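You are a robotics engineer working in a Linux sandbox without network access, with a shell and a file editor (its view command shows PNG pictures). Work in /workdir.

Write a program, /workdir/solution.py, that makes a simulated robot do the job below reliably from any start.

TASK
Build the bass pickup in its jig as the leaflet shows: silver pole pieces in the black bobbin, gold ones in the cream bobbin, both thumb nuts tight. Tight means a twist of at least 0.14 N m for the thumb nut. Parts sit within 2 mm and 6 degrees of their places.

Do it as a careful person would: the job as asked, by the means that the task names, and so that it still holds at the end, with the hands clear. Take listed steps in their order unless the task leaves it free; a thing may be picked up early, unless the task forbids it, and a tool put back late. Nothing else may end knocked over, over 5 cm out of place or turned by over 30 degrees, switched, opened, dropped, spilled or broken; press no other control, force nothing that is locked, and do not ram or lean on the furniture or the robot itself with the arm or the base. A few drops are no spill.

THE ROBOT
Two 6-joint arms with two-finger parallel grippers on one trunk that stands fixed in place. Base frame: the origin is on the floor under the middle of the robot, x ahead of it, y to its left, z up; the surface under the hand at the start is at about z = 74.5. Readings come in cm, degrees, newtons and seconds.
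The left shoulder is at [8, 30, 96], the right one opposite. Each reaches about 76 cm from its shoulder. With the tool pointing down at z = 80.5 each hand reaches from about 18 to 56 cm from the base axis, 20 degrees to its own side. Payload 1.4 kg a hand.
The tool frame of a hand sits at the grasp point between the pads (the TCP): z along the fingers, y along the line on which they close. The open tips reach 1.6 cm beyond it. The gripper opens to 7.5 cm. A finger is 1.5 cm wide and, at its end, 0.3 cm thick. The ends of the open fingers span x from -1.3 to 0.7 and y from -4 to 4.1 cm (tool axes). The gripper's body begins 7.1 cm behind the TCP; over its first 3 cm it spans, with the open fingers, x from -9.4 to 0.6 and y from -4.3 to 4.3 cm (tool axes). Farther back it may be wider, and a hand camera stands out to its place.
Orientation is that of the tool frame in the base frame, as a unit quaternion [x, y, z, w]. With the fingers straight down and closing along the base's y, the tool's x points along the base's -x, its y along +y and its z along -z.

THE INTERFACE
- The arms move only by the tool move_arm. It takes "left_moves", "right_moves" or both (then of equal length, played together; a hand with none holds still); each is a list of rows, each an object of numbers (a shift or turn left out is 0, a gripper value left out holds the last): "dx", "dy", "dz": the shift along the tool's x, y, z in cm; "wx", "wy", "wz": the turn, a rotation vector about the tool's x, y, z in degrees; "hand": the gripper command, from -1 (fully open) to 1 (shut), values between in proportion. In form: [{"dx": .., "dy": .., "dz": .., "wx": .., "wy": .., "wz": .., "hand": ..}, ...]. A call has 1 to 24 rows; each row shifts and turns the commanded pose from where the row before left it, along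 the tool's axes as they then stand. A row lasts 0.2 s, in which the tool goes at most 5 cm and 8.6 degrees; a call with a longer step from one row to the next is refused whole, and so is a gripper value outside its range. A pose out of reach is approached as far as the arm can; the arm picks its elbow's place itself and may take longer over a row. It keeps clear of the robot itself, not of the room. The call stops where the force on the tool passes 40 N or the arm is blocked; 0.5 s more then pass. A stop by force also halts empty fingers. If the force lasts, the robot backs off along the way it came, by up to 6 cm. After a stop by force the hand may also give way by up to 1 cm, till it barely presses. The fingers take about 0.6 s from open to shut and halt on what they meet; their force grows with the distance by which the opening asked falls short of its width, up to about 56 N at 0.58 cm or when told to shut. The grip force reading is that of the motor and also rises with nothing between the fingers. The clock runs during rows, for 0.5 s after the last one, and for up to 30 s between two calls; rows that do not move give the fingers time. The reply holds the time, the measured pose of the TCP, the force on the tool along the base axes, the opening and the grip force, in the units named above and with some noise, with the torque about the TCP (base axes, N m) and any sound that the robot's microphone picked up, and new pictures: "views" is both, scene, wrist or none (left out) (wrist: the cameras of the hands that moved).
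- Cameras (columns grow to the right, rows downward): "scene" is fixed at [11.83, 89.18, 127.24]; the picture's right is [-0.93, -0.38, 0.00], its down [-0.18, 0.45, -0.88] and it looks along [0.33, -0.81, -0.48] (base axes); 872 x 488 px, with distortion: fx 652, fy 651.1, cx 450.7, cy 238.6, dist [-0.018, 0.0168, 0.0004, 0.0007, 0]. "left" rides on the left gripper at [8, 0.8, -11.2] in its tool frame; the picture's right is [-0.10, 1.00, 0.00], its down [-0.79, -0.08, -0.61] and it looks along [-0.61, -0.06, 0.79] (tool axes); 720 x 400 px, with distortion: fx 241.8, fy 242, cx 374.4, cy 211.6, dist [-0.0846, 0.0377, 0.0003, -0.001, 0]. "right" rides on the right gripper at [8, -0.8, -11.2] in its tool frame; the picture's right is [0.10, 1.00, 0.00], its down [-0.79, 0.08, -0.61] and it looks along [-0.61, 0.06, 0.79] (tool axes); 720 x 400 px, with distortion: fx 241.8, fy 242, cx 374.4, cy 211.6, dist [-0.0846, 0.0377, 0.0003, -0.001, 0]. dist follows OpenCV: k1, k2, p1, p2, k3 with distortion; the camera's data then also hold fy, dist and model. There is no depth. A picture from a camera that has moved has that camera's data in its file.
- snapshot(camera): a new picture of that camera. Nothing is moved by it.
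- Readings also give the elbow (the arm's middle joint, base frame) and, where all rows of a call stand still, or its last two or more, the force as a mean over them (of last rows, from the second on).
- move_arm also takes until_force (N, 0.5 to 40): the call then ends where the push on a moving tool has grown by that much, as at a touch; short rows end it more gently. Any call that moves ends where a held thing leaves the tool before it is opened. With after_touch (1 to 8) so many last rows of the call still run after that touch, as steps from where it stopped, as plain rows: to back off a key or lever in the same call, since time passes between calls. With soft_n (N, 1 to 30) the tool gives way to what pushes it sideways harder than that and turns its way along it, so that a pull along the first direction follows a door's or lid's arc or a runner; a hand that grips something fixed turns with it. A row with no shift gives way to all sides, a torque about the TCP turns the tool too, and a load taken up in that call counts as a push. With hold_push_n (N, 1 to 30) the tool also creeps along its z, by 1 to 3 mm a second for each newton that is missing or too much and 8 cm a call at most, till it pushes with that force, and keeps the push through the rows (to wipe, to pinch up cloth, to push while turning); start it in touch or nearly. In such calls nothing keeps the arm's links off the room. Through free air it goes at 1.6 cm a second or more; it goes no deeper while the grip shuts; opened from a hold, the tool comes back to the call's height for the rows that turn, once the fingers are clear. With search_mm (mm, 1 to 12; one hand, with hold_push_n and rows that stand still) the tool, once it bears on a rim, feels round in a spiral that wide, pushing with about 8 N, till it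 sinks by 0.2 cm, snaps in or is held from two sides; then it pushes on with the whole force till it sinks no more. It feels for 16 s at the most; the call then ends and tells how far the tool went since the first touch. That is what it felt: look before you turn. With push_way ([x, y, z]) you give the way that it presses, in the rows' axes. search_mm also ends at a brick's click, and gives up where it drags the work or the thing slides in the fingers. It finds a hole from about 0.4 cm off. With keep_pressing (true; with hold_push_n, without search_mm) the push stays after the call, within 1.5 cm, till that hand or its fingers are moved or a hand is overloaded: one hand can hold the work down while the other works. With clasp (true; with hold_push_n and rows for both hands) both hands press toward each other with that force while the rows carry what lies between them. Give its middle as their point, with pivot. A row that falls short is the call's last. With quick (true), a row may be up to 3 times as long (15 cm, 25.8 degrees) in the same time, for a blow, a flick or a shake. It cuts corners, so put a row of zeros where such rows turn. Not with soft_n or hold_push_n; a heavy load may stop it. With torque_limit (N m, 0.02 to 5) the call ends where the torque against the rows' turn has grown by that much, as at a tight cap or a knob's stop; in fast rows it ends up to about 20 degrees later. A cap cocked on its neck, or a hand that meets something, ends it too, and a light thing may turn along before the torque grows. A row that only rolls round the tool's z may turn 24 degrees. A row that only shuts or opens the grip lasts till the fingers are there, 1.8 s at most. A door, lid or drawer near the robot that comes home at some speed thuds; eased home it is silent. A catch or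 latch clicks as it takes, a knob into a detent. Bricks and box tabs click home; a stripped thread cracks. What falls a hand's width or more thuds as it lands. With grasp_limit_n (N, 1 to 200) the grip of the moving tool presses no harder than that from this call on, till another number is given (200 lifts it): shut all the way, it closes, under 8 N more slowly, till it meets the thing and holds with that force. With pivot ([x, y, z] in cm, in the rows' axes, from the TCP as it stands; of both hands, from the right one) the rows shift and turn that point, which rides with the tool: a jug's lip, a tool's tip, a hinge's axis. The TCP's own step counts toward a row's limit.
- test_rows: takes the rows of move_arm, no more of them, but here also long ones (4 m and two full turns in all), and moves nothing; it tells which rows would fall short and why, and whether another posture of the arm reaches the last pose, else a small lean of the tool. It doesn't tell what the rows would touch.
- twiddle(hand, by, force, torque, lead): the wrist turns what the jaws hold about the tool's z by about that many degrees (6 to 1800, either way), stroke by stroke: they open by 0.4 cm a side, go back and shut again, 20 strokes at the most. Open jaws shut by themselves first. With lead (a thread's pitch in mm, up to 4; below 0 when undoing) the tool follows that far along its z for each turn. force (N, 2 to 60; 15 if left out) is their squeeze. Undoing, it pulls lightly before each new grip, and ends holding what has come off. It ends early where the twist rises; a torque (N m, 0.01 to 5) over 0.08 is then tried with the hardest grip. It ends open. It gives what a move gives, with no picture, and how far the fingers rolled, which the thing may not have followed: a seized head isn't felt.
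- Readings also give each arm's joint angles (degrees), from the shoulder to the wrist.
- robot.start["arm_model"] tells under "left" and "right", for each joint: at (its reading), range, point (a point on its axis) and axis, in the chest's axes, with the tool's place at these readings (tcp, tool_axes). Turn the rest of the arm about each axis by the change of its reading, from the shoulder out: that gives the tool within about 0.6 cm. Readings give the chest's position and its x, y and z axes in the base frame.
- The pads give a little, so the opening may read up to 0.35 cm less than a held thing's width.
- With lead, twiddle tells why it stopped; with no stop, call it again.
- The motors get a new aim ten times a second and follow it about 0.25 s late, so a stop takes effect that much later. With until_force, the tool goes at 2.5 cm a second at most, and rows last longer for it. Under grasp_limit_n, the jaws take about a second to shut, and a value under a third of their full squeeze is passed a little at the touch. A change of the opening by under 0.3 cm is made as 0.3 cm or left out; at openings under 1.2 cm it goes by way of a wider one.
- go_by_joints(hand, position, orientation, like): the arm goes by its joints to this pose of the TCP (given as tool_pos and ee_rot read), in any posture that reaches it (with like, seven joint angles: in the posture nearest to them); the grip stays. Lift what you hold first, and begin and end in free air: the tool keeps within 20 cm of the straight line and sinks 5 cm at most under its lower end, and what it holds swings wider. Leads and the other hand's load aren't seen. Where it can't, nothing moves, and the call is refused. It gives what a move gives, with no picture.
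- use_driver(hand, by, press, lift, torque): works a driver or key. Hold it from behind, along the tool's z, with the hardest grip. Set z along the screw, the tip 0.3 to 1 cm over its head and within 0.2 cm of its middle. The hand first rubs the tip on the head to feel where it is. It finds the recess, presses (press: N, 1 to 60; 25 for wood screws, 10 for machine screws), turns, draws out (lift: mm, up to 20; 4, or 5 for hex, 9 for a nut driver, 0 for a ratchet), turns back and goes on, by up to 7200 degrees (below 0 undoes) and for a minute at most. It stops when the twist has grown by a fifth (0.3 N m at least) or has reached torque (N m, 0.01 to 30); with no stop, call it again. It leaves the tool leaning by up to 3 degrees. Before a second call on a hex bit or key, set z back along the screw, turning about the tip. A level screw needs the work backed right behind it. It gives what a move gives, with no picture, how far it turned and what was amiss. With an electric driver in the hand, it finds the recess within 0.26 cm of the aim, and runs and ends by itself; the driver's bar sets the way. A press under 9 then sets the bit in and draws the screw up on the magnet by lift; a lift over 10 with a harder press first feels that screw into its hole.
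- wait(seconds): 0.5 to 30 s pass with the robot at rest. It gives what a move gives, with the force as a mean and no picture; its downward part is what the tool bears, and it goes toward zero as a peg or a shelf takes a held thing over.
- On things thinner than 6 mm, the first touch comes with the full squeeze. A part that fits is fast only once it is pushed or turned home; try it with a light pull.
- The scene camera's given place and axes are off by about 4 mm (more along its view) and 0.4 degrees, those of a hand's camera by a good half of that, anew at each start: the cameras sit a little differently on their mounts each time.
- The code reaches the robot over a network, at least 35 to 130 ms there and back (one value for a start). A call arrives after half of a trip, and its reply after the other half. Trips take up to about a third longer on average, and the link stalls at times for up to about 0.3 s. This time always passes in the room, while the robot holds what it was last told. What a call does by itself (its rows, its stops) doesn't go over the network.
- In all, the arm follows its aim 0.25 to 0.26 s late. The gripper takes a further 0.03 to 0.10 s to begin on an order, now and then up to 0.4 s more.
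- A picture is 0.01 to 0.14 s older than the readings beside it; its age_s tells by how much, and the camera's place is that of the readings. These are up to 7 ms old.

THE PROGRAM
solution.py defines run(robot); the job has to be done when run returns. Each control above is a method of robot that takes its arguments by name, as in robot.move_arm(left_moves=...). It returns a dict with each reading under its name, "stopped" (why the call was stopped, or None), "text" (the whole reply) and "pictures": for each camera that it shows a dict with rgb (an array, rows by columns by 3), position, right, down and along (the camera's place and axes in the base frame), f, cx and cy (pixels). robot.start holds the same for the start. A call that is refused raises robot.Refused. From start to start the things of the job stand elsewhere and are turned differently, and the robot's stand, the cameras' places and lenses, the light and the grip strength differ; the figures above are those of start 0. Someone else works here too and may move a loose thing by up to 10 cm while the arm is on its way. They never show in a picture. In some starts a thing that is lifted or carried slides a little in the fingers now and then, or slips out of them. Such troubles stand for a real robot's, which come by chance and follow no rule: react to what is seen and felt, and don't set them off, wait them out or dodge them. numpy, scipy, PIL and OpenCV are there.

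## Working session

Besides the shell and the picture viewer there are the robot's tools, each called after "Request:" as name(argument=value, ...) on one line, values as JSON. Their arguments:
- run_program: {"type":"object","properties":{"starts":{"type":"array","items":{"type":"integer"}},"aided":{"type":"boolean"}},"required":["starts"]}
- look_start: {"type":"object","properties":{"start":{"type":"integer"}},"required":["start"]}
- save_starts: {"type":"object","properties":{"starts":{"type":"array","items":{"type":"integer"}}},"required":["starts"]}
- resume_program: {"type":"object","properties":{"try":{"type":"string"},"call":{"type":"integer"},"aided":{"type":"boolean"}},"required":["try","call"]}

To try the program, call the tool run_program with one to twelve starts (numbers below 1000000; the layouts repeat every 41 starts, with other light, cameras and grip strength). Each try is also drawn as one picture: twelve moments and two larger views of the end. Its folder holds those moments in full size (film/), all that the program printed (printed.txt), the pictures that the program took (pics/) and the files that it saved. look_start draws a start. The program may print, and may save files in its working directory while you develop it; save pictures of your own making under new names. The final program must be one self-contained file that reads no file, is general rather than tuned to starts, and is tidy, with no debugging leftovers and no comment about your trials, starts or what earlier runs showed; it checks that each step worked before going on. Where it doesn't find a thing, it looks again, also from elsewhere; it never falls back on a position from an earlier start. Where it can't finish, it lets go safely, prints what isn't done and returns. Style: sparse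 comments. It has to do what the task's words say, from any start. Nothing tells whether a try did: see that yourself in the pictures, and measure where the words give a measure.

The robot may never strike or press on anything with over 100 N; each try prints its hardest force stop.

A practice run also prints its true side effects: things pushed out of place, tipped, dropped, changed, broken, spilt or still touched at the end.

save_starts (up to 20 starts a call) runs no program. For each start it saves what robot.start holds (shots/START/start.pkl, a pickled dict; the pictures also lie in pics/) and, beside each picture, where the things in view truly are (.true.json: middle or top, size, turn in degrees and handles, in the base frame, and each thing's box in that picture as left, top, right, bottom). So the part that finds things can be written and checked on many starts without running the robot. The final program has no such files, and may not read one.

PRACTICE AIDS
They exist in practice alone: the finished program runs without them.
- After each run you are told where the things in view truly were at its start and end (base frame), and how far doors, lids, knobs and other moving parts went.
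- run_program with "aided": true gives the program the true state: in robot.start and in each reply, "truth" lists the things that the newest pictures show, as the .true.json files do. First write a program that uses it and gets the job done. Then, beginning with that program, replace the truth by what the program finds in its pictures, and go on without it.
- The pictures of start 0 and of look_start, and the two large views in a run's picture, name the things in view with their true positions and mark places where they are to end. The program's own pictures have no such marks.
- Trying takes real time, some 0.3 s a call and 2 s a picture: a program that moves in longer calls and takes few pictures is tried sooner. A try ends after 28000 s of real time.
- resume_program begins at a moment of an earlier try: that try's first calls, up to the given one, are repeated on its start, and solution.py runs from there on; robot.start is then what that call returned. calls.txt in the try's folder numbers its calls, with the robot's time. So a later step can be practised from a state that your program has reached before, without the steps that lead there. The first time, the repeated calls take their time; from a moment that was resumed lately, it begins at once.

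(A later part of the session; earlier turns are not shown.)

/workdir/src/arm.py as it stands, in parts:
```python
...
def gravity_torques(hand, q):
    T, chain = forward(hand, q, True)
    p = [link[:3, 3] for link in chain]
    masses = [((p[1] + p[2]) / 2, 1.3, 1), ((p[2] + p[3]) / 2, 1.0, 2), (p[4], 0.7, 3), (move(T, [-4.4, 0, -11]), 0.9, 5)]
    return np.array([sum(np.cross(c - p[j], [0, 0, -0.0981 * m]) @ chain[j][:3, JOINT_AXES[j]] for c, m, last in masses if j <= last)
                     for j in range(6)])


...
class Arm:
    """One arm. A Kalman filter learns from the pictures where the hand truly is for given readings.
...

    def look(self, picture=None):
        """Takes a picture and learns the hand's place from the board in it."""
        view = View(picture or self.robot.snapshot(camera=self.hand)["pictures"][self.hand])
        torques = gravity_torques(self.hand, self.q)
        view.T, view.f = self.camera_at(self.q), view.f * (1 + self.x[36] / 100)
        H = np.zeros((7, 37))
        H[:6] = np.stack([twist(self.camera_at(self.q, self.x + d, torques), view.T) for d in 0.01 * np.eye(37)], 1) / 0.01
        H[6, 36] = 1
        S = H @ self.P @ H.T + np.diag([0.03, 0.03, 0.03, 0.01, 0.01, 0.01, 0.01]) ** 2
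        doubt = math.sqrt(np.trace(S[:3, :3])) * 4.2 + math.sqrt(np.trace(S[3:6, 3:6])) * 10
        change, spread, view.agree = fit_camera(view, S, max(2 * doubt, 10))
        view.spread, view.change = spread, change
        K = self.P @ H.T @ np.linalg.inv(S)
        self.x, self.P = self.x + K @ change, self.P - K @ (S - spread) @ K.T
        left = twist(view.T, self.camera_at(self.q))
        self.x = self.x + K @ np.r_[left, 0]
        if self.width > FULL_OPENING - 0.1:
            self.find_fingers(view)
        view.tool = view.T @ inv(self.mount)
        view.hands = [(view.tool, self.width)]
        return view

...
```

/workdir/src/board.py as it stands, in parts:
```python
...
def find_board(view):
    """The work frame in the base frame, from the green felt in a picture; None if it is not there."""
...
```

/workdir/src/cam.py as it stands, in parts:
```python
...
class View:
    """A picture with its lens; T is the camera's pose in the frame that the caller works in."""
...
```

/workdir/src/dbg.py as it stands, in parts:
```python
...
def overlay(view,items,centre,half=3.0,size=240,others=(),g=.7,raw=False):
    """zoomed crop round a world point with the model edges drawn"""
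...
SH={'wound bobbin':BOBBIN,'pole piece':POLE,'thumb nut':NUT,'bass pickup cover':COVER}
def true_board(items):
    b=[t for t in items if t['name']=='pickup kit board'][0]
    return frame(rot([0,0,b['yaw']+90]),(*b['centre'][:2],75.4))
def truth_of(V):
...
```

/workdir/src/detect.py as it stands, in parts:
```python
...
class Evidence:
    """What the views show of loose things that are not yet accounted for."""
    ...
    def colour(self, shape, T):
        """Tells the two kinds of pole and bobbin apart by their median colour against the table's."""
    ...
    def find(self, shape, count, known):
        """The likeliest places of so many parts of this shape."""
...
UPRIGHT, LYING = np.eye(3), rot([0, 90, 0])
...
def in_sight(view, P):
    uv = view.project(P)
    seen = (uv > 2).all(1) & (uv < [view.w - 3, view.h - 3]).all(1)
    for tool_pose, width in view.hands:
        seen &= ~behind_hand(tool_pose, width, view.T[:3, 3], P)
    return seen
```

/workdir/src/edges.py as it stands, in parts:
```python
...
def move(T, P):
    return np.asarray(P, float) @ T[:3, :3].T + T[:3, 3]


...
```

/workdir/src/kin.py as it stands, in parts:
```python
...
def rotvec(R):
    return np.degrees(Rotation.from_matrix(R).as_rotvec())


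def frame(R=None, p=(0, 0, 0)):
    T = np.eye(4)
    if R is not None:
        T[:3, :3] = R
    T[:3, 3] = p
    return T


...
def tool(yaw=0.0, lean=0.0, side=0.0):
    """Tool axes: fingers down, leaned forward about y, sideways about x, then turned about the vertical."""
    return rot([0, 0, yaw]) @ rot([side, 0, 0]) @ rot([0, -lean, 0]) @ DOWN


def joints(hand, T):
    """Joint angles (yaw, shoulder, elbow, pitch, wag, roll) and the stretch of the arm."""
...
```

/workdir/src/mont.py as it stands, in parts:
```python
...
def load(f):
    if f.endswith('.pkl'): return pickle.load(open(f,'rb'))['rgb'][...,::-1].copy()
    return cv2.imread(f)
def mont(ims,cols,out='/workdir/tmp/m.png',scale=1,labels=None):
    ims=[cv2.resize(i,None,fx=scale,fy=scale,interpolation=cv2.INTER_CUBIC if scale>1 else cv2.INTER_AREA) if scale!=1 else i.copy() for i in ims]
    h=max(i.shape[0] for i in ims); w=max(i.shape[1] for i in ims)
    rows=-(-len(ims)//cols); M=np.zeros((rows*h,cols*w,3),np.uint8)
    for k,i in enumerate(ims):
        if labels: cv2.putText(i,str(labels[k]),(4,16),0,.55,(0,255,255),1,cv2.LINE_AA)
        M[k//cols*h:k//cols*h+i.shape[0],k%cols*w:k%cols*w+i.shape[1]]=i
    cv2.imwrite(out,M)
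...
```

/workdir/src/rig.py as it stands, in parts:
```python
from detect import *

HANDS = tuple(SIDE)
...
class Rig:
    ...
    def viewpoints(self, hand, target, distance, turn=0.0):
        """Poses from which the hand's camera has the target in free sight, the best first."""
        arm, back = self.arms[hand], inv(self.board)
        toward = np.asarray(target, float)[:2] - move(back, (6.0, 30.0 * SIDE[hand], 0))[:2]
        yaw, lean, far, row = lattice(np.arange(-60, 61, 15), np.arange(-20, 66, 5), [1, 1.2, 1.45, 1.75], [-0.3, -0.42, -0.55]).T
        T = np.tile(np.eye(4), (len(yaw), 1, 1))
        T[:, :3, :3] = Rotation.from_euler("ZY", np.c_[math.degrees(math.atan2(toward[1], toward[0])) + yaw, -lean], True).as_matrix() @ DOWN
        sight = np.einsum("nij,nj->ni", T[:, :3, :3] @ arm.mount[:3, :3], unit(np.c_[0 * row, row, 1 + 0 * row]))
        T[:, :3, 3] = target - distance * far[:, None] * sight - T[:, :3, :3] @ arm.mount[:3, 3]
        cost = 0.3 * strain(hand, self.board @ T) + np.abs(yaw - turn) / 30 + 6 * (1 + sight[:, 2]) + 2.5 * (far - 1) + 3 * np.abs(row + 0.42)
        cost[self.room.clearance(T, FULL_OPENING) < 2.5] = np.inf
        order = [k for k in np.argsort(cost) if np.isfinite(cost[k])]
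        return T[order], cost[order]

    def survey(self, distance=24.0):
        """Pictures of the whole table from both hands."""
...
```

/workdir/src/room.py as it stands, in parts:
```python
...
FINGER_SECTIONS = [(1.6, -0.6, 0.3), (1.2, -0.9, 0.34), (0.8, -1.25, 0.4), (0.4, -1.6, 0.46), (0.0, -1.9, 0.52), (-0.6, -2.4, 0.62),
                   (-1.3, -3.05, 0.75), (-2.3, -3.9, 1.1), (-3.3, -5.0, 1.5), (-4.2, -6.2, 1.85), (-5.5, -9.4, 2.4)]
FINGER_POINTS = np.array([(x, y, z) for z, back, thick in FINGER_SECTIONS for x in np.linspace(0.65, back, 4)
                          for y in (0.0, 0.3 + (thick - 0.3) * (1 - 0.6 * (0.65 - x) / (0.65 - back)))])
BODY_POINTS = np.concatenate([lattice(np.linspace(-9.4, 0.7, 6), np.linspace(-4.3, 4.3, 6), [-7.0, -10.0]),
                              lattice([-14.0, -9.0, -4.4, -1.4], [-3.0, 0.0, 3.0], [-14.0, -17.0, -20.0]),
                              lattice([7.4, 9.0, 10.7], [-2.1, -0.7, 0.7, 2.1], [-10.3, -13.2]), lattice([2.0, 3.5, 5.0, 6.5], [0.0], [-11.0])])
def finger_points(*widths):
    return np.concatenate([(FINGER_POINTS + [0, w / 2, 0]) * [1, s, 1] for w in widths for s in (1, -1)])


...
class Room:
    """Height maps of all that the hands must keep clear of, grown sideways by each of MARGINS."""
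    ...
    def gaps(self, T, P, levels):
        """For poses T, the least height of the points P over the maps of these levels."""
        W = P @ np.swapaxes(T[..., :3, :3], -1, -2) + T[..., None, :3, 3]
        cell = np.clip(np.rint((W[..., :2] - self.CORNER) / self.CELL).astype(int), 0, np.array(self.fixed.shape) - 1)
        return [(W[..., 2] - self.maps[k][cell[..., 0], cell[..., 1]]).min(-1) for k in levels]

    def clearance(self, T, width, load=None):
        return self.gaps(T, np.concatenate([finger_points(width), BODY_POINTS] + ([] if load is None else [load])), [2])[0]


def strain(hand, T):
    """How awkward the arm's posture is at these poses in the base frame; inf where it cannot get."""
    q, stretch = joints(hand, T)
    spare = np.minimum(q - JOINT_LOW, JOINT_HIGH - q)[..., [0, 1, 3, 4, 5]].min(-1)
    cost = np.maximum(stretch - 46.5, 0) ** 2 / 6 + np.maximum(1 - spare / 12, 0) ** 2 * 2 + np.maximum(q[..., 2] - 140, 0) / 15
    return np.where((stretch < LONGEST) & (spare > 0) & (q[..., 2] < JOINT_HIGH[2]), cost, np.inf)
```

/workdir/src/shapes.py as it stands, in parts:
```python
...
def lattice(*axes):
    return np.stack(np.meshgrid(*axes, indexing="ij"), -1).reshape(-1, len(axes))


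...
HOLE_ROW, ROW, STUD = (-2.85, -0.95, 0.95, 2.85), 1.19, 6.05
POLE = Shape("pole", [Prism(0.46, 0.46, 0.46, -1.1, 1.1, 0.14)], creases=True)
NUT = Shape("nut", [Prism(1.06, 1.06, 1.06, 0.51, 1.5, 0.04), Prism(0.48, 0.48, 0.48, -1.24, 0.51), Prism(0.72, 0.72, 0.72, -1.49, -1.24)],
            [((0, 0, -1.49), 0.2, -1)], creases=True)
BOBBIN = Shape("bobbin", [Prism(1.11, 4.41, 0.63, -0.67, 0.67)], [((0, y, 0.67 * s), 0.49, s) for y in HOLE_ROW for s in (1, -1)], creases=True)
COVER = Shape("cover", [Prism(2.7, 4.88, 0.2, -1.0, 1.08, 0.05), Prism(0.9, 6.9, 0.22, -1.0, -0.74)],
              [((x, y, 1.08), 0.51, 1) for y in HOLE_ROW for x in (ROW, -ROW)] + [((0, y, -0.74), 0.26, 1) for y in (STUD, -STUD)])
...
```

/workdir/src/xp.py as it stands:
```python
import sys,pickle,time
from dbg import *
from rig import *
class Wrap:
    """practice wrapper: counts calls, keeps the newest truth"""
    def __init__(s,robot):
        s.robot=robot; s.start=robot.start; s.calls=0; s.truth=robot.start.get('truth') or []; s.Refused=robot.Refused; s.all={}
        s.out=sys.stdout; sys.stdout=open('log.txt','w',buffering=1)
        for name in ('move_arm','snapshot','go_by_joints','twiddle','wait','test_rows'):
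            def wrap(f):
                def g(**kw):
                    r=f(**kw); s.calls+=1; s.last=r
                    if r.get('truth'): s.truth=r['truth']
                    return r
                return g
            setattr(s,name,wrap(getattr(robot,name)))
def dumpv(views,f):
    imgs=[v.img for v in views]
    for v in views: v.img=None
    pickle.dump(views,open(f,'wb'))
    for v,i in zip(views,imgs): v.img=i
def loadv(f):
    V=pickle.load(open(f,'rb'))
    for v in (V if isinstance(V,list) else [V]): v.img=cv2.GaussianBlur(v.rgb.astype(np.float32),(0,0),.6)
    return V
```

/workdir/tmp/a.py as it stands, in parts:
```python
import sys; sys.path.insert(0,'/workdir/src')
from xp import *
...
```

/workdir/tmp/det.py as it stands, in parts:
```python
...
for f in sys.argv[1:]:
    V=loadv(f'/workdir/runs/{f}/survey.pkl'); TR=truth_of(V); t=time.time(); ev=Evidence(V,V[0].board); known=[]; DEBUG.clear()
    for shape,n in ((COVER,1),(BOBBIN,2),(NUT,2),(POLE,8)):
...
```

```bash
cd /workdir; python3 -c "
import json,glob
for t in json.load(open(sorted(glob.glob('shots/0/pics/*scene*.true.json'))[0])): print(t)
" 2>&1 | cut -c1-330 | head -30; ls shots/0 shots/0/pics; cat runs/027_start1/printed.txt | head; head -5 runs/027_start1/calls.txt | cut -c1-250
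```

```text
time_s
things
shots/0:
pics
start.pkl

shots/0/pics:
000_left.json
000_left.png
000_left.true.json
000_right.json
000_right.png
000_right.true.json
000_scene.json
000_scene.png
000_scene.true.json
1 2.0 s go_by_joints
2 2.9 s go_by_joints
3 6.5 s move_arm
4 7.3 s move_arm
5 9.5 s move_arm
```

```bash
cd /workdir; python3 -c "
import json,glob
for s in (0,1,21):
  for t in json.load(open(f'shots/{s}/pics/000_scene.true.json'))['things']: print(s,{k:v for k,v in t.items() if k not in ('box',)})
" 2>&1 | cut -c1-200 | grep -v "'tilt': 0" | head -24; grep -h -E "builtin|== try" runs/024_start0/log.txt | cut -c1-260 | head -30; ls runs/013_start0/pics | head -30
```

```text
0 {'name': 'thumb nut', 'centre': [48.6, -15.4, 76.4], 'size': [2.2, 2.2, 3.0], 'yaw': -23.0, 'tilt': 80, 'foot_top_z': [74.6, 78.1]}
0 {'name': 'thumb nut', 'centre': [46.4, -0.1, 76.5], 'size': [2.2, 2.2, 3.0], 'yaw': 63.0, 'tilt': 90, 'foot_top_z': [75.3, 77.7]}
0 {'name': 'yellow band t-shirt', 'centre': [51.2, 60.8, 78.0], 'corners': [[48.1, 49.9, 74.7], [60.3, 63.4, 79.0], [51.0, 70.4, 79.0], [39.7, 62.7, 74.9]], 'top_z': 84.2, 'own_corners': [[55.4, 63.4,
1 {'name': 'wound bobbin', 'centre': [59.9, -2.1, 75.6], 'size': [8.8, 2.2, 1.3], 'yaw': 50.0, 'tilt': 90, 'foot_top_z': [74.5, 76.7]}
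1 {'name': 'pole piece', 'centre': [32.2, -31.1, 75.0], 'size': [1.0, 1.0, 2.2], 'yaw': -140.0, 'tilt': 90, 'foot_top_z': [74.3, 75.6]}
1 {'name': 'thumb nut', 'centre': [40.9, -24.7, 76.5], 'size': [2.2, 2.2, 3.0], 'yaw': 84.0, 'tilt': 90, 'foot_top_z': [75.4, 77.6]}
21 {'name': 'wound bobbin', 'centre': [39.1, 14.2, 75.6], 'size': [8.8, 2.2, 1.3], 'yaw': 86.0, 'tilt': 90, 'foot_top_z': [74.5, 76.7]}
21 {'name': 'pole piece', 'centre': [39.8, -27.9, 75.0], 'size': [1.0, 1.0, 2.2], 'yaw': 91.0, 'tilt': 90, 'foot_top_z': [74.3, 75.6]}
21 {'name': 'thumb nut', 'centre': [52.2, -25.0, 76.5], 'size': [2.2, 2.2, 3.0], 'yaw': -157.0, 'tilt': 90, 'foot_top_z': [75.4, 77.6]}
21 {'name': 'thumb nut', 'centre': [40.2, -34.0, 75.6], 'size': [2.2, 2.2, 3.0], 'yaw': -146.0, 'tilt': 90, 'foot_top_z': [74.3, 76.9]}
== try 0 seen [-0.23 -0.04  0.02] pole [-1.4  0.9  4.7] 1 bob [-1.2  0.   2.9] 0
== try 1 seen [-0.01 -0.04 -0.08] pole [-1.2  0.9  4.6] 1 bob [-1.2 -0.1  2.9] 0
  builtin None ["left joints allow a turn about the tool's z of: [140.0, -90.0]", 'the left tool went since the first touch: [0.0, -0.03, 0.0]'] 18.30000000000001
== try 2 seen [0.06 0.17 0.03] pole [-1.1  1.1  4.7] 1 bob [-1.2 -0.1  2.9] 0
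== try 3 seen [ 0.03  0.04 -0.24] pole [-1.2  0.9  4.4] 1 bob [-1.1  0.   2.9] 0
== try 4 seen [-0.26  0.13  0.03] pole [-1.4  1.   4.7] 1 bob [-1.2  0.   2.9] 0
== try 5 seen [-0.41  0.22  0.03] pole [-1.6  1.1  4.7] 1 bob [-1.2  0.   2.9] 0
  builtin None ["left joints allow a turn about the tool's z of: [140.0, -90.0]", 'the left tool went since the first touch: [-0.01, -0.04, -0.02]'] 17.30000000000001
== try 6 seen [ 0.05 -0.06 -0.13] pole [-1.2  0.8  4.4] 1 bob [-1.2 -0.1  3. ] 0
== try 7 seen [-0.14  0.05  0.02] pole [-1.3  1.   4.7] 1 bob [-1.2 -0.1  2.9] 0
  builtin stopped in row 3 (left hand): it sank and bears again, or is held from two sides; the commanded pose is now the measured one ["left joints allow a turn about the tool's z of: [140.0, -90.0]", 'the left tool went since the first touch: [0.07, -0.04, -
== try 8 seen [-0.17 -0.02  0.02] pole [-1.4  0.9  4.7] 1 bob [-1.2 -0.1  2.9] 0
== try 9 seen [0.11 0.16 0.02] pole [-1.1  1.1  4.7] 2 bob [-1.2 -0.1  2.9] 0
  builtin None ["left joints allow a turn about the tool's z of: [140.0, -90.0]", 'the left tool went since the first touch: [-0.01, -0.03, -0.02]'] 17.399999999999977
== try 10 seen [-0.02 -0.16  0.02] pole [-1.2  0.7  4.7] 1 bob [-1.1 -0.1  2.9] 0
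== try 11 seen [-0.24 -0.04  0.01] pole [-1.4  0.8  4.7] 1 bob [-1.1 -0.1  2.9] 0
  builtin None ["left joints allow a turn about the tool's z of: [140.0, -90.0]", 'the left tool went since the first touch: [0.0, -0.04, -0.01]'] 17.599999999999966
== try 12 seen [-0.16  0.25  0.01] pole [-1.4  1.1  4.7] 1 bob [-1.1 -0.1  2.9] 0
== try 13 seen [-0.02 -0.11 -0.  ] pole [-1.2  0.8  4.7] 1 bob [-1.1 -0.1  2.9] 0
  builtin stopped in row 3 (left hand): it sank and bears again, or is held from two sides; the commanded pose is now the measured one ["left joints allow a turn about the tool's z of: [140.0, -90.0]", 'the left tool went since the first touch: [-0.01, 0.19, -
== try 14 seen [-0.23  0.23  0.01] pole [-1.4  1.1  4.7] 1 bob [-1.2  0.   2.9] 0
== try 15 seen [-0.27  0.09  0.  ] pole [-1.5  1.   4.7] 2 bob [-1.2  0.   2.9] 0
  builtin None ["left joints allow a turn about the tool's z of: [140.0, -90.0]", 'the left tool went since the first touch: [0.0, -0.04, -0.01]'] 17.0
000_left.json
000_left.png
000_right.json
000_right.png
000_scene.json
000_scene.png
004_left.json
004_left.png
008_left.json
008_left.png
010_left.json
010_left.png
015_left.json
015_left.png
017_left.json
017_left.png
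019_left.json
019_left.png
032_left.json
032_left.png
045_left.json
045_left.png
053_left.json
053_left.png
066_left.json
066_left.png
079_left.json
079_left.png
091_left.json
091_left.png
```

```bash
cd /workdir; cat > tmp/cache.py <<'E'
import sys; sys.path.insert(0,'/workdir/src')
from xp import *
for f in sys.argv[1:]:
    V=loadv(f'/workdir/runs/{f}/survey.pkl'); ev=Evidence(V,V[0].board); known=[]
    for shape,n in ((COVER,1),(BOBBIN,2),(NUT,2),(POLE,8)):
        known+=[(shape,T) for T in ev.find(shape,n,known)]
    TR=truth_of(V)
    miss=[(s.name,c,t) for s,c,t in TR if not any(k is s and np.linalg.norm(T[:3,3]-c)<.5 for k,T in known)]
    print(f,len(known),miss,flush=True)
    pickle.dump((V[0].board,[(s.name,T,ev.colour(s,T) if s in (POLE,BOBBIN) else 0) for s,T in known]),open(f'/workdir/tmp/known_{f.split("start")[1]}.pkl','wb'))
E
export OMP_NUM_THREADS=1
(python3 tmp/cache.py 026_start4 026_start10 026_start15 026_start19 026_start25 026_start33 026_start35 > tmp/o1 2>&1 &) ; (python3 tmp/cache.py 027_start1 027_start8 027_start21 027_start23 027_start29 027_start40 > tmp/o2 2>&1 &)
cat > src/plan.py <<'E'
from detect import *


def turns(axis, angles):
    return np.array([frame(rot(np.multiply(axis, a))) for a in angles])


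def on_pad(P):
    """Whether points (tool axes) lie on the inner face of a finger."""
    z, back, _ = np.array(FINGER_SECTIONS[::-1]).T
    return (P[..., 2] < 1.6) & (P[..., 2] > -1.5) & (P[..., 0] < 0.65) & (P[..., 0] > np.interp(P[..., 2], z, back))


class Grasps:
    """Ways to hold a part: tool poses in its frame with their widths and costs, and the turns that leave it looking the same."""

    def __init__(self, rows, alike):
        self.poses, self.widths, self.costs = (np.array(column) for column in zip(*rows))
        self.alike = alike


def round_grasps(width, span, heights, deepest, leans):
    """The pads lie along the axis, between the ends of span; the tips reach no more than deepest past it if the part lies."""
    axis = np.outer(np.linspace(*span, 40), [0, 0, 1])
    for lean in leans:
        R = tool(0, lean)
        pad, way = R @ [0, 0, 1.05], np.sign(lean)
        past = (way * (FINGER_POINTS @ R.T - pad)[:, 0]).max()
        for back in [0.0] + [past - deepest] * int(20 < abs(lean) < 160 and past > deepest + 0.05):
            for height in heights:
                G = frame(R, np.array([-way * back, 0, height]) - pad)
                touch = on_pad(move(inv(G), axis)).mean() * (span[1] - span[0])
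                if touch > 0.45:
                    yield G, width, 2.5 * max(1.0 - touch, 0) + back


def box_grasps(across, bottom, top, floor, offsets, turn=np.eye(3)):
    """The pads close across the width. If they slant, one pad takes the upper edge and the other's tip the side."""
    for lean, side, offset in lattice(np.arange(-45, 46, 7.5), [0, 8, -8, 15, -15], offsets):
        R, a = rot([0, side, 0]) @ tool(90, lean), math.radians(abs(side))
        width = across * math.cos(a) + (across * math.sin(a) + 0.4) * math.tan(a)
        tips = finger_points(width) @ R.T
        lowest = max(min(top - (across * math.sin(a) + 0.4) / math.cos(a), bottom + floor), bottom + 0.1)
        pad = R @ [0, 0, 1.2]
        G = frame(R, (-(R @ [0, 0, 1.4])[0], offset - pad[1], lowest - tips[:, 2].min()))
        yield frame(turn) @ G, width, abs(lean) / 60 + (side / 9) ** 2 + (offset / 2.2) ** 2


SPINS, HALF_TURN = turns([0, 0, 1], range(0, 360, 10)), turns([0, 0, 1], (0, 180))
BOTH_ENDS = turns([0, 1, 0], (0, 180))
GRASPS = {"pole": Grasps(round_grasps(0.95, (-1.0, 1.0), (-0.1, 0.3, 0.6, 0.9, 1.2), 0.38, range(-90, 91, 5)), (BOTH_ENDS[:, None] @ SPINS).reshape(-1, 4, 4)),
          "nut": Grasps(round_grasps(2.15, (0.5, 1.5), (0.9, 1.2, 1.5), 0.8, range(-175, 181, 5)), SPINS),
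          "bobbin": Grasps(box_grasps(2.2, -0.65, 0.65, 0.25, (0, 1.5, -1.5, 3, -3)), (BOTH_ENDS[:, None] @ HALF_TURN).reshape(-1, 4, 4)),
          "cover": Grasps(box_grasps(5.35, -1.0, 1.0, 0.6, (0, 1.5, -1.5, 3, -3)), HALF_TURN)}
BY_FACES = Grasps(box_grasps(1.3, -1.1, 1.1, 1.3, (0, 1.5, -1.5), LYING), GRASPS["bobbin"].alike)


def reach_costs(arm, room, grasps, at, wanted=None, spare=0.7):
    """The cost of each grasp on a part at this pose, and the tool's pose for it."""
    T = at @ grasps.alike[:, None] @ grasps.poses
    cost = np.where((T[..., 2, 2] < -0.4) & (np.abs(T[..., 2, 1]) < 0.75) & (True if wanted is None else wanted), 0.0, np.inf)
    on = np.isfinite(cost)
    cost[on] = arm.strain(T[on]) + 3 * T[on][:, 2, 1] ** 2 + 3 * np.maximum(T[on][:, 2, 2] + 0.85, 0)
    for width in np.unique(grasps.widths):
        on = (cost < 12) & (grasps.widths == width)
        if on.any():
            cost[on] += room.crowding(T[on], width, spare)
    cost[cost >= 12] = np.inf
    best = cost.argmin(0), np.arange(cost.shape[1])
    return cost[best], T[best]
E
python3 - <<'E'
import re
s=open('/workdir/src/room.py').read()
s=s.replace('''    def clearance(self, T, width, load=None):''','''    def crowding(self, T, width, spare):
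        """What it costs that hands at poses T, shut on this width or opened by spare, are near something; inf if they touch."""
        tight, = self.gaps(T, finger_points(width, width + spare), [0])
        easy, = self.gaps(T, finger_points(width + 2 * spare), [1])
        body, = self.gaps(T, BODY_POINTS, [2])
        return np.where((tight > 0.04) & (body > 0.6), 1.0 * (easy < 0) + np.maximum(0.2 - tight, 0) * 3 + np.maximum(2 - body, 0), np.inf)

    def clearance(self, T, width, load=None):''')
s=s[:s.index('\n\ndef strain')]
open('/workdir/src/room.py','w').write(s)
s=open('/workdir/src/arm.py').read()
s=s.replace('''    def look(self, picture=None):''','''    def strain(self, T):
        """How awkward the arm's posture is with the tool at these poses; inf where it cannot get."""
        x = self.x
        hand = self.mount @ inv(self.given_mount @ frame(rot(x[24:27]), x[27:30]))
        q, stretch = joints(self.hand, self.board @ inv(frame(rot(x[:3]), x[3:6])) @ T @ hand)
        q = q - x[6:12] - x[12:18] * gravity_torques(self.hand, [0, 45, 70, 45, 0, 0])
        spare = np.minimum(q - JOINT_LOW, JOINT_HIGH - q)[..., [0, 1, 3, 4, 5]].min(-1)
        cost = np.maximum(stretch - 46.5, 0) ** 2 / 6 + np.maximum(1 - spare / 12, 0) ** 2 * 2 + np.maximum(q[..., 2] - 140, 0) / 15
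        return np.where((stretch < LONGEST) & (spare > 0) & (q[..., 2] < JOINT_HIGH[2]), cost, np.inf)

    def look(self, picture=None):''')
open('/workdir/src/arm.py','w').write(s)
s=open('/workdir/src/rig.py').read()
s=s.replace('from detect import *','from plan import *').replace("0.3 * strain(hand, self.board @ T)","0.3 * arm.strain(T)")
open('/workdir/src/rig.py','w').write(s)
E
cat > tmp/pl.py <<'E'
import sys; sys.path.insert(0,'/workdir/src')
from xp import *
import json
Arm.sync=lambda s:None
class Fake:
    def __init__(s,i): s.start=pickle.load(open(f'/workdir/shots/{i}/start.pkl','rb'))
def items(i):
    out={}
    for c in ('scene','left','right'):
        for t in json.load(open(f'/workdir/shots/{i}/pics/000_{c}.true.json'))['things']: out[(t['name'],tuple(t['centre']))]=t
    return list(out.values())
def desc(G,T,h): 
    return ''
if __name__=='__main__':
  print({k:len(g.poses) for k,g in GRASPS.items()})
  for i in map(int,sys.argv[1:]):
    it=items(i); B=true_board(it); f=Fake(i); room=Room(B); arms={h:Arm(f,h,B) for h in HANDS}
    out='%2d jig %.1f %5.1f yaw %4.0f |'%(i,*B[:2,3],rotvec(B[:3,:3])[2])
    for name,goals in (('bobbin',[(0.9,0,3.35)]),('cover',[(0,0,3.9)]),('pole',[(ROW,2.85,3.9),(ROW,-2.85,3.9)]),('nut',[(0,STUD,4.08),(0,-STUD,4.08)])):
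        g=GRASPS[name]
        for p in goals:
            out+=' '+name[0]+':'
            for h in HANDS:
                c,T=reach_costs(arms[h],room,g,frame(None,p)); c=c+g.costs; k=c.argmin()
                out+='%4.1f'%c[k]+('(%2.0f)'%np.degrees(np.arcsin(abs(T[k][2,1]))) if name in('bobbin','cover') else '')+' '
    for t in it:
        if t['name'] in('wound bobbin','bass pickup cover'):
            sh=SH[t['name']]; g=GRASPS[sh.name]; P=inv(B)@frame(rot([0,0,t['yaw']+90]),t['centre']); P[2,3]+=.05
            b=[]
            for h in HANDS:
                c,T=reach_costs(arms[h],room,g,P); c=c+g.costs; k=c.argmin(); b.append((c[k],np.degrees(np.arcsin(abs(T[k][2,1])))))
            out+=' %s t%d %.1f(%.0f)'%(sh.name[0].upper(),t['tilt'],*min(b))
    print(out,flush=True)
E
sleep 200; cat tmp/o1 tmp/o2; time python3 tmp/pl.py $(seq 0 40)
```

```text
026_start4 13 [('bobbin', array([15.4,  9.6, -0.3]), 0)]
026_start10 13 []
026_start15 13 [('pole', array([ -8.7, -25.2,   1.1]), 0)]
026_start19 13 []
026_start25 13 []
026_start33 13 [('bobbin', array([14.7, 13.3,  0.3]), 37)]
026_start35 13 []
027_start1 12 [('pole', array([-23.76, -20.08,   0.2 ]), 0)]
027_start8 13 []
027_start21 13 []
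027_start23 13 []
027_start29 13 []
027_start40 13 []
{'pole': 263, 'nut': 228, 'bobbin': 325, 'cover': 325}
 0 jig 49.5  10.0 yaw    0 | b: 0.3( 0)  1.9( 0)  c: 0.2( 0)  1.5( 0)  p: 0.0  0.4  p: 0.0  0.1  n: 0.0  0.5  n: 0.0  0.0  B t0 0.0(0) B t0 0.5(0) C t0 1.2(0)
 1 jig 49.1 -35.0 yaw  -45 | b: inf( 0)  0.0( 0)  c: inf( 0)  0.0( 0)  p: inf  0.0  p: inf  0.0  n: inf  0.0  n: inf  0.0  B t90 1.7(8) B t0 0.8(8) C t0 0.1(0)
 2 jig 54.5   0.0 yaw    0 | b: 1.9( 8)  1.9( 8)  c: 1.7( 8)  1.7( 8)  p: 0.0  0.2  p: 0.2  0.0  n: 0.0  0.3  n: 0.3  0.0  B t0 0.8(8) B t0 1.3(0) C t0 3.1(8)
 3 jig 49.1 -35.0 yaw  -45 | b: inf( 0)  0.0( 0)  c: inf( 0)  0.0( 0)  p: inf  0.0  p: inf  0.0  n: inf  0.0  n: inf  0.0  B t0 1.1(0) B t0 1.3(8) C t0 0.0(0)
 4 jig 59.5   5.0 yaw    0 | b: 3.5( 8)  6.5(15)  c: 2.7( 8)  5.7(15)  p: 0.1  0.8  p: 0.3  0.5  n: 0.0  1.0  n: 0.4  0.3  B t0 0.0(0) B t0 inf(0) C t0 3.4(0)
 5 jig 54.5  -5.0 yaw    0 | b: 2.5( 8)  1.0( 0)  c: 2.2( 8)  0.7( 0)  p: 0.1  0.0  p: 0.4  0.0  n: 0.0  0.1  n: 0.5  0.0  B t11 0.0(0) B t0 2.7(0) C t0 2.0(8)
 6 jig 59.5   0.0 yaw    0 | b: 4.9( 8)  4.9( 8)  c: 4.0( 8)  4.0( 8)  p: 0.3  0.5  p: 0.5  0.3  n: 0.1  0.6  n: 0.6  0.1  B t8 0.1(0) B t0 inf(0) C t0 2.5(0)
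 7 jig 54.5   5.0 yaw    0 | b: 1.0( 0)  2.5( 8)  c: 0.7( 0)  2.2( 8)  p: 0.0  0.4  p: 0.0  0.1  n: 0.0  0.5  n: 0.1  0.0  B t0 0.0(0) B t0 2.3(8) C t0 7.0(15)
 8 jig 49.5  15.0 yaw    0 | b: 0.0( 0)  2.9( 8)  c: 0.0( 0)  2.6( 8)  p: 0.0  0.7  p: 0.0  0.3  n: 0.0  0.9  n: 0.0  0.1  B t0 0.0(0) B t0 1.9(8) C t0 0.5(0)
 9 jig 49.5  10.0 yaw    0 | b: 0.3( 0)  1.9( 0)  c: 0.2( 0)  1.5( 0)  p: 0.0  0.4  p: 0.0  0.1  n: 0.0  0.5  n: 0.0  0.0  B t0 0.0(0) B t0 1.3(0) C t0 2.8(8)
10 jig 49.1 -27.9 yaw  -45 | b: inf( 0)  0.0( 0)  c: inf( 0)  0.0( 0)  p: inf  0.0  p: inf  0.0  n: 2.8  0.0  n: 6.0  0.0  B t0 1.4(0) B t0 4.3(15) C t0 0.0(0)
11 jig 49.5  15.0 yaw    0 | b: 0.0( 0)  2.9( 8)  c: 0.0( 0)  2.6( 8)  p: 0.0  0.7  p: 0.0  0.3  n: 0.0  0.9  n: 0.0  0.1  B t0 0.0(0) B t0 0.4(0) C t0 1.3(0)
12 jig 49.5  10.0 yaw    0 | b: 0.3( 0)  1.9( 0)  c: 0.2( 0)  1.5( 0)  p: 0.0  0.4  p: 0.0  0.1  n: 0.0  0.5  n: 0.0  0.0  B t9 0.0(0) B t0 0.8(0) C t0 2.0(8)
13 jig 49.5  -5.0 yaw    0 | b: 1.2( 0)  0.4( 0)  c: 0.9( 0)  0.4( 0)  p: 0.0  0.0  p: 0.1  0.0  n: 0.0  0.0  n: 0.3  0.0  B t11 0.0(0) B t0 3.1(8) C t0 0.0(0)
14 jig 49.5   5.0 yaw    0 | b: 0.4( 0)  1.2( 0)  c: 0.4( 0)  0.9( 0)  p: 0.0  0.1  p: 0.0  0.0  n: 0.0  0.3  n: 0.0  0.0  B t0 0.0(0) B t0 0.7(0) C t0 3.2(8)
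15 jig 59.5   0.0 yaw    0 | b: 4.9( 8)  4.9( 8)  c: 4.0( 8)  4.0( 8)  p: 0.3  0.5  p: 0.5  0.3  n: 0.1  0.6  n: 0.6  0.1  B t29 0.0(0) B t0 1.3(0) C t0 inf(0)
16 jig 54.5   0.0 yaw    0 | b: 1.9( 8)  1.9( 8)  c: 1.7( 8)  1.7( 8)  p: 0.0  0.2  p: 0.2  0.0  n: 0.0  0.3  n: 0.3  0.0  B t10 0.1(0) B t0 3.0(0) C t0 3.1(8)
17 jig 49.5  -5.0 yaw    0 | b: 1.2( 0)  0.4( 0)  c: 0.9( 0)  0.4( 0)  p: 0.0  0.0  p: 0.1  0.0  n: 0.0  0.0  n: 0.3  0.0  B t0 0.1(0) B t0 1.1(0) C t0 0.4(0)
18 jig 59.5  -5.0 yaw    0 | b: 6.5(15)  3.5( 8)  c: 5.7(15)  2.7( 8)  p: 0.5  0.3  p: 0.8  0.1  n: 0.3  0.4  n: 1.0  0.0  B t12 0.4(0) B t0 7.7(15) C t0 0.8(0)
19 jig 54.5  -5.0 yaw    0 | b: 2.5( 8)  1.0( 0)  c: 2.2( 8)  0.7( 0)  p: 0.1  0.0  p: 0.4  0.0  n: 0.0  0.1  n: 0.5  0.0  B t0 0.8(8) B t35 inf(0) C t0 inf(0)
20 jig 49.5  10.0 yaw    0 | b: 0.3( 0)  1.9( 0)  c: 0.2( 0)  1.5( 0)  p: 0.0  0.4  p: 0.0  0.1  n: 0.0  0.5  n: 0.0  0.0  B t7 0.0(0) B t0 inf(0) C t0 0.7(0)
21 jig 54.5   0.0 yaw    0 | b: 1.9( 8)  1.9( 8)  c: 1.7( 8)  1.7( 8)  p: 0.0  0.2  p: 0.2  0.0  n: 0.0  0.3  n: 0.3  0.0  B t90 0.8(8) B t0 2.7(0) C t0 4.6(15)
22 jig 49.5   5.0 yaw    0 | b: 0.4( 0)  1.2( 0)  c: 0.4( 0)  0.9( 0)  p: 0.0  0.1  p: 0.0  0.0  n: 0.0  0.3  n: 0.0  0.0  B t0 0.0(0) B t0 2.2(8) C t0 0.6(0)
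23 jig 59.5   5.0 yaw    0 | b: 3.5( 8)  6.5(15)  c: 2.7( 8)  5.7(15)  p: 0.1  0.8  p: 0.3  0.5  n: 0.0  1.0  n: 0.4  0.3  B t10 0.0(0) B t0 inf(0) C t0 4.0(8)
24 jig 59.5   5.0 yaw    0 | b: 3.5( 8)  6.5(15)  c: 2.7( 8)  5.7(15)  p: 0.1  0.8  p: 0.3  0.5  n: 0.0  1.0  n: 0.4  0.3  B t0 0.0(0) B t0 5.0(8) C t0 inf(0)
25 jig 64.5   0.0 yaw    0 | b: inf( 0)  inf( 0)  c: inf( 0)  inf( 0)  p: 0.7  1.3  p: 1.3  0.7  n: 0.5  1.4  n: 1.4  0.5  B t0 0.1(0) B t0 inf(0) C t0 inf(0)
26 jig 54.5   0.0 yaw    0 | b: 1.9( 8)  1.9( 8)  c: 1.7( 8)  1.7( 8)  p: 0.0  0.2  p: 0.2  0.0  n: 0.0  0.3  n: 0.3  0.0  B t0 0.0(0) B t0 inf(0) C t0 1.5(0)
27 jig 54.5   0.0 yaw    0 | b: 1.9( 8)  1.9( 8)  c: 1.7( 8)  1.7( 8)  p: 0.0  0.2  p: 0.2  0.0  n: 0.0  0.3  n: 0.3  0.0  B t6 0.0(0) B t0 4.4(0) C t0 1.3(0)
28 jig 45.6 -31.5 yaw  -45 | b: inf( 0)  0.0( 0)  c: inf( 0)  0.0( 0)  p: inf  0.0  p: inf  0.0  n: 3.4  0.0  n: inf  0.0  B t0 0.0(0) B t0 4.7(8) C t0 0.0(0)
29 jig 64.5  -5.0 yaw    0 | b: inf( 0)  inf( 0)  c: inf( 0)  9.3(15)  p: 1.1  0.8  p: 3.3  0.5  n: 0.7  0.8  n: 3.4  0.3  B t0 0.0(0) B t23 inf(0) C t0 inf(0)Traceback (most recent call last):
  File "/workdir/tmp/pl.py", line 17, in <module>
    it=items(i); B=true_board(it); f=Fake(i); room=Room(B); arms={h:Arm(f,h,B) for h in HANDS}
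                   ~~~~~~~~~~^^^^
  File "/workdir/src/dbg.py", line 19, in true_board
    b=[t for t in items if t['name']=='pickup kit board'][0]
      ~~~~~~~~~~~~~~~~~~~~~~~~~~~~~~~~~~~~~~~~~~~~~~~~~~~^^^
IndexError: list index out of range

real	0m10.714s
user	0m9.791s
sys	0m0.680s
```

```bash
cd /workdir; cat > tmp/far.py <<'E'
from pl import *
for i in range(41):
    it=items(i); f=Fake(i)
    try: B=true_board(it)
    except: B=find_board(View(f.start['pictures']['scene']))
    room=Room(B); arms={h:Arm(f,h,B) for h in HANDS}
    n=0
    for t in it:
        if t['name'] in('wound bobbin','bass pickup cover'):
            n+=1
            sh=SH[t['name']]; g=GRASPS[sh.name]; W=frame(rot([0,0,t['yaw']+90]),t['centre']); P=inv(B)@W; P[2,3]+=.05
            best=min((reach_costs(arms[h],room,g,P)[0]+g.costs).min() for h in HANDS)
            if best>4:
                o=''
                for h in HANDS:
                    d=W[:2,3]-[6,30*SIDE[h]]; a=(t['yaw']-np.degrees(np.arctan2(d[1],d[0]))+90)%180-90
                    o+=' %s r %.1f ang %3.0f'%(h[0],np.linalg.norm(d),a)
                print(i,'jig %.1f'%B[0,3],sh.name,P[:3,3].round(1),'head %3.0f'%((t['yaw']-rotvec(B[:3,:3])[2]+90)%180-90),'tilt',t['tilt'],'cost %.1f'%best,o)
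    if n!=3: print(i,'only',n)
E
cd tmp; python3 far.py
```

```text
4 jig 59.5 bobbin [15.4  9.6 -0.3] head  89 tilt 0 cost inf  l r 70.6 ang -78 r r 82.1 ang  56
6 jig 59.5 bobbin [11.7  3.6  0.6] head -72 tilt 0 cost inf  l r 70.3 ang -50 r r 73.3 ang  81
7 jig 54.5 cover [ 8.9 -6.4  1. ] head  82 tilt 0 cost 7.0  l r 65.4 ang -69 r r 64.1 ang  56
10 jig 49.1 bobbin [12.6  8.3  0.6] head -38 tilt 0 cost 4.3  l r 84.0 ang -37 r r 57.9 ang -82
15 jig 59.5 cover [ 8.9 -9.1  1. ] head -71 tilt 0 cost inf  l r 73.6 ang -39 r r 65.8 ang -90
18 jig 59.5 bobbin [ 9.7 10.9  0.6] head  22 tilt 0 cost 7.7  l r 67.6 ang  43 r r 72.7 ang  -8
19 jig 54.5 bobbin [14.3 15.6  0.3] head -90 tilt 35 cost inf  l r 65.7 ang -73 r r 74.8 ang  57
19 jig 54.5 cover [ 8.8 -7.9  1. ] head -76 tilt 0 cost inf  l r 71.6 ang -39 r r 59.8 ang  87
20 jig 49.5 bobbin [15.6 12.9 -0.3] head  82 tilt 0 cost inf  l r 59.5 ang  89 r r 79.3 ang  40
21 jig 54.5 cover [  8. -16.   1.] head -67 tilt 0 cost 4.6  l r 72.9 ang -28 r r 58.2 ang -81
23 jig 59.5 bobbin [15.5  3.4 -0.3] head  87 tilt 0 cost inf  l r 72.3 ang -76 r r 79.0 ang  58
23 jig 59.5 cover [  7.6 -21.8   1. ] head  68 tilt 0 cost 4.0  l r 77.0 ang -75 r r 62.5 ang  56
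24 jig 59.5 bobbin [12.4  9.   0.6] head -39 tilt 0 cost 5.0  l r 67.8 ang -25 r r 79.2 ang -73
24 jig 59.5 cover [  7.5 -20.    1. ] head  85 tilt 0 cost inf  l r 75.8 ang -59 r r 62.8 ang  71
25 jig 64.5 bobbin [8.2 9.8 0.6] head  47 tilt 0 cost inf  l r 69.7 ang  64 r r 77.7 ang  16
25 jig 64.5 cover [  5.9 -16.2   1. ] head -87 tilt 0 cost inf  l r 79.3 ang -51 r r 65.9 ang  81
26 jig 54.5 bobbin [9.9 6.4 0.6] head  62 tilt 0 cost inf  l r 63.0 ang  84 r r 68.8 ang  30
27 jig 54.5 bobbin [11.2 -0.9  0.6] head  -6 tilt 0 cost 4.4  l r 67.2 ang  21 r r 66.4 ang -32
28 jig 45.6 bobbin [15.4 16.8 -0.3] head -88 tilt 0 cost 4.7  l r 86.9 ang -89 r r 62.4 ang  47
29 jig 64.5 bobbin [14.3 17.7  0.4] head  83 tilt 23 cost inf  l r 74.8 ang -84 r r 84.4 ang  53
29 jig 64.5 cover [ 11.9 -17.5   1. ] head -72 tilt 0 cost inf  l r 87.8 ang -35 r r 70.8 ang -78
32 jig 49.5 bobbin [15.2 13.1 -0.3] head -88 tilt 0 cost inf  l r 59.1 ang -81 r r 79.2 ang  50
33 jig 59.5 bobbin [14.7 13.3  0.3] head  84 tilt 37 cost inf  l r 70.2 ang -82 r r 80.8 ang  52
33 jig 59.5 cover [12.4 -4.9  1. ] head  78 tilt 0 cost inf  l r 74.6 ang -74 r r 70.5 ang  57
36 jig 52.7 bobbin [12.4  9.5  0.6] head -57 tilt 0 cost inf  l r 89.0 ang -56 r r 62.3 ang  81
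38 jig 54.5 bobbin [12.7  2.9  0.6] head  83 tilt 0 cost inf  l r 69.1 ang -69 r r 67.3 ang  58
40 jig 49.5 bobbin [14.7 17.1  0.4] head -70 tilt 15 cost 4.3  l r 58.7 ang -62 r r 78.1 ang  68
```

```bash
cd /workdir; ls runs/013_start0/pics/*.png | wc -l; python3 - <<'E'
import sys; sys.path.insert(0,'src')
from xp import *
V=loadv('runs/026_start8/survey.pkl')
ims=[]
for v in sorted(V,key=lambda v:np.linalg.norm(v.T[:3,3]-[0,0,2.3]))[:8]:
    if in_sight(v,np.array([[0,0,2.3],[0,6,2.3],[0,-6,2.3]])).all(): ims.append(overlay(v,[],(0,0,2.3),8,440,raw=True))
mont(ims[:3],3)
E
```

```text
17
```

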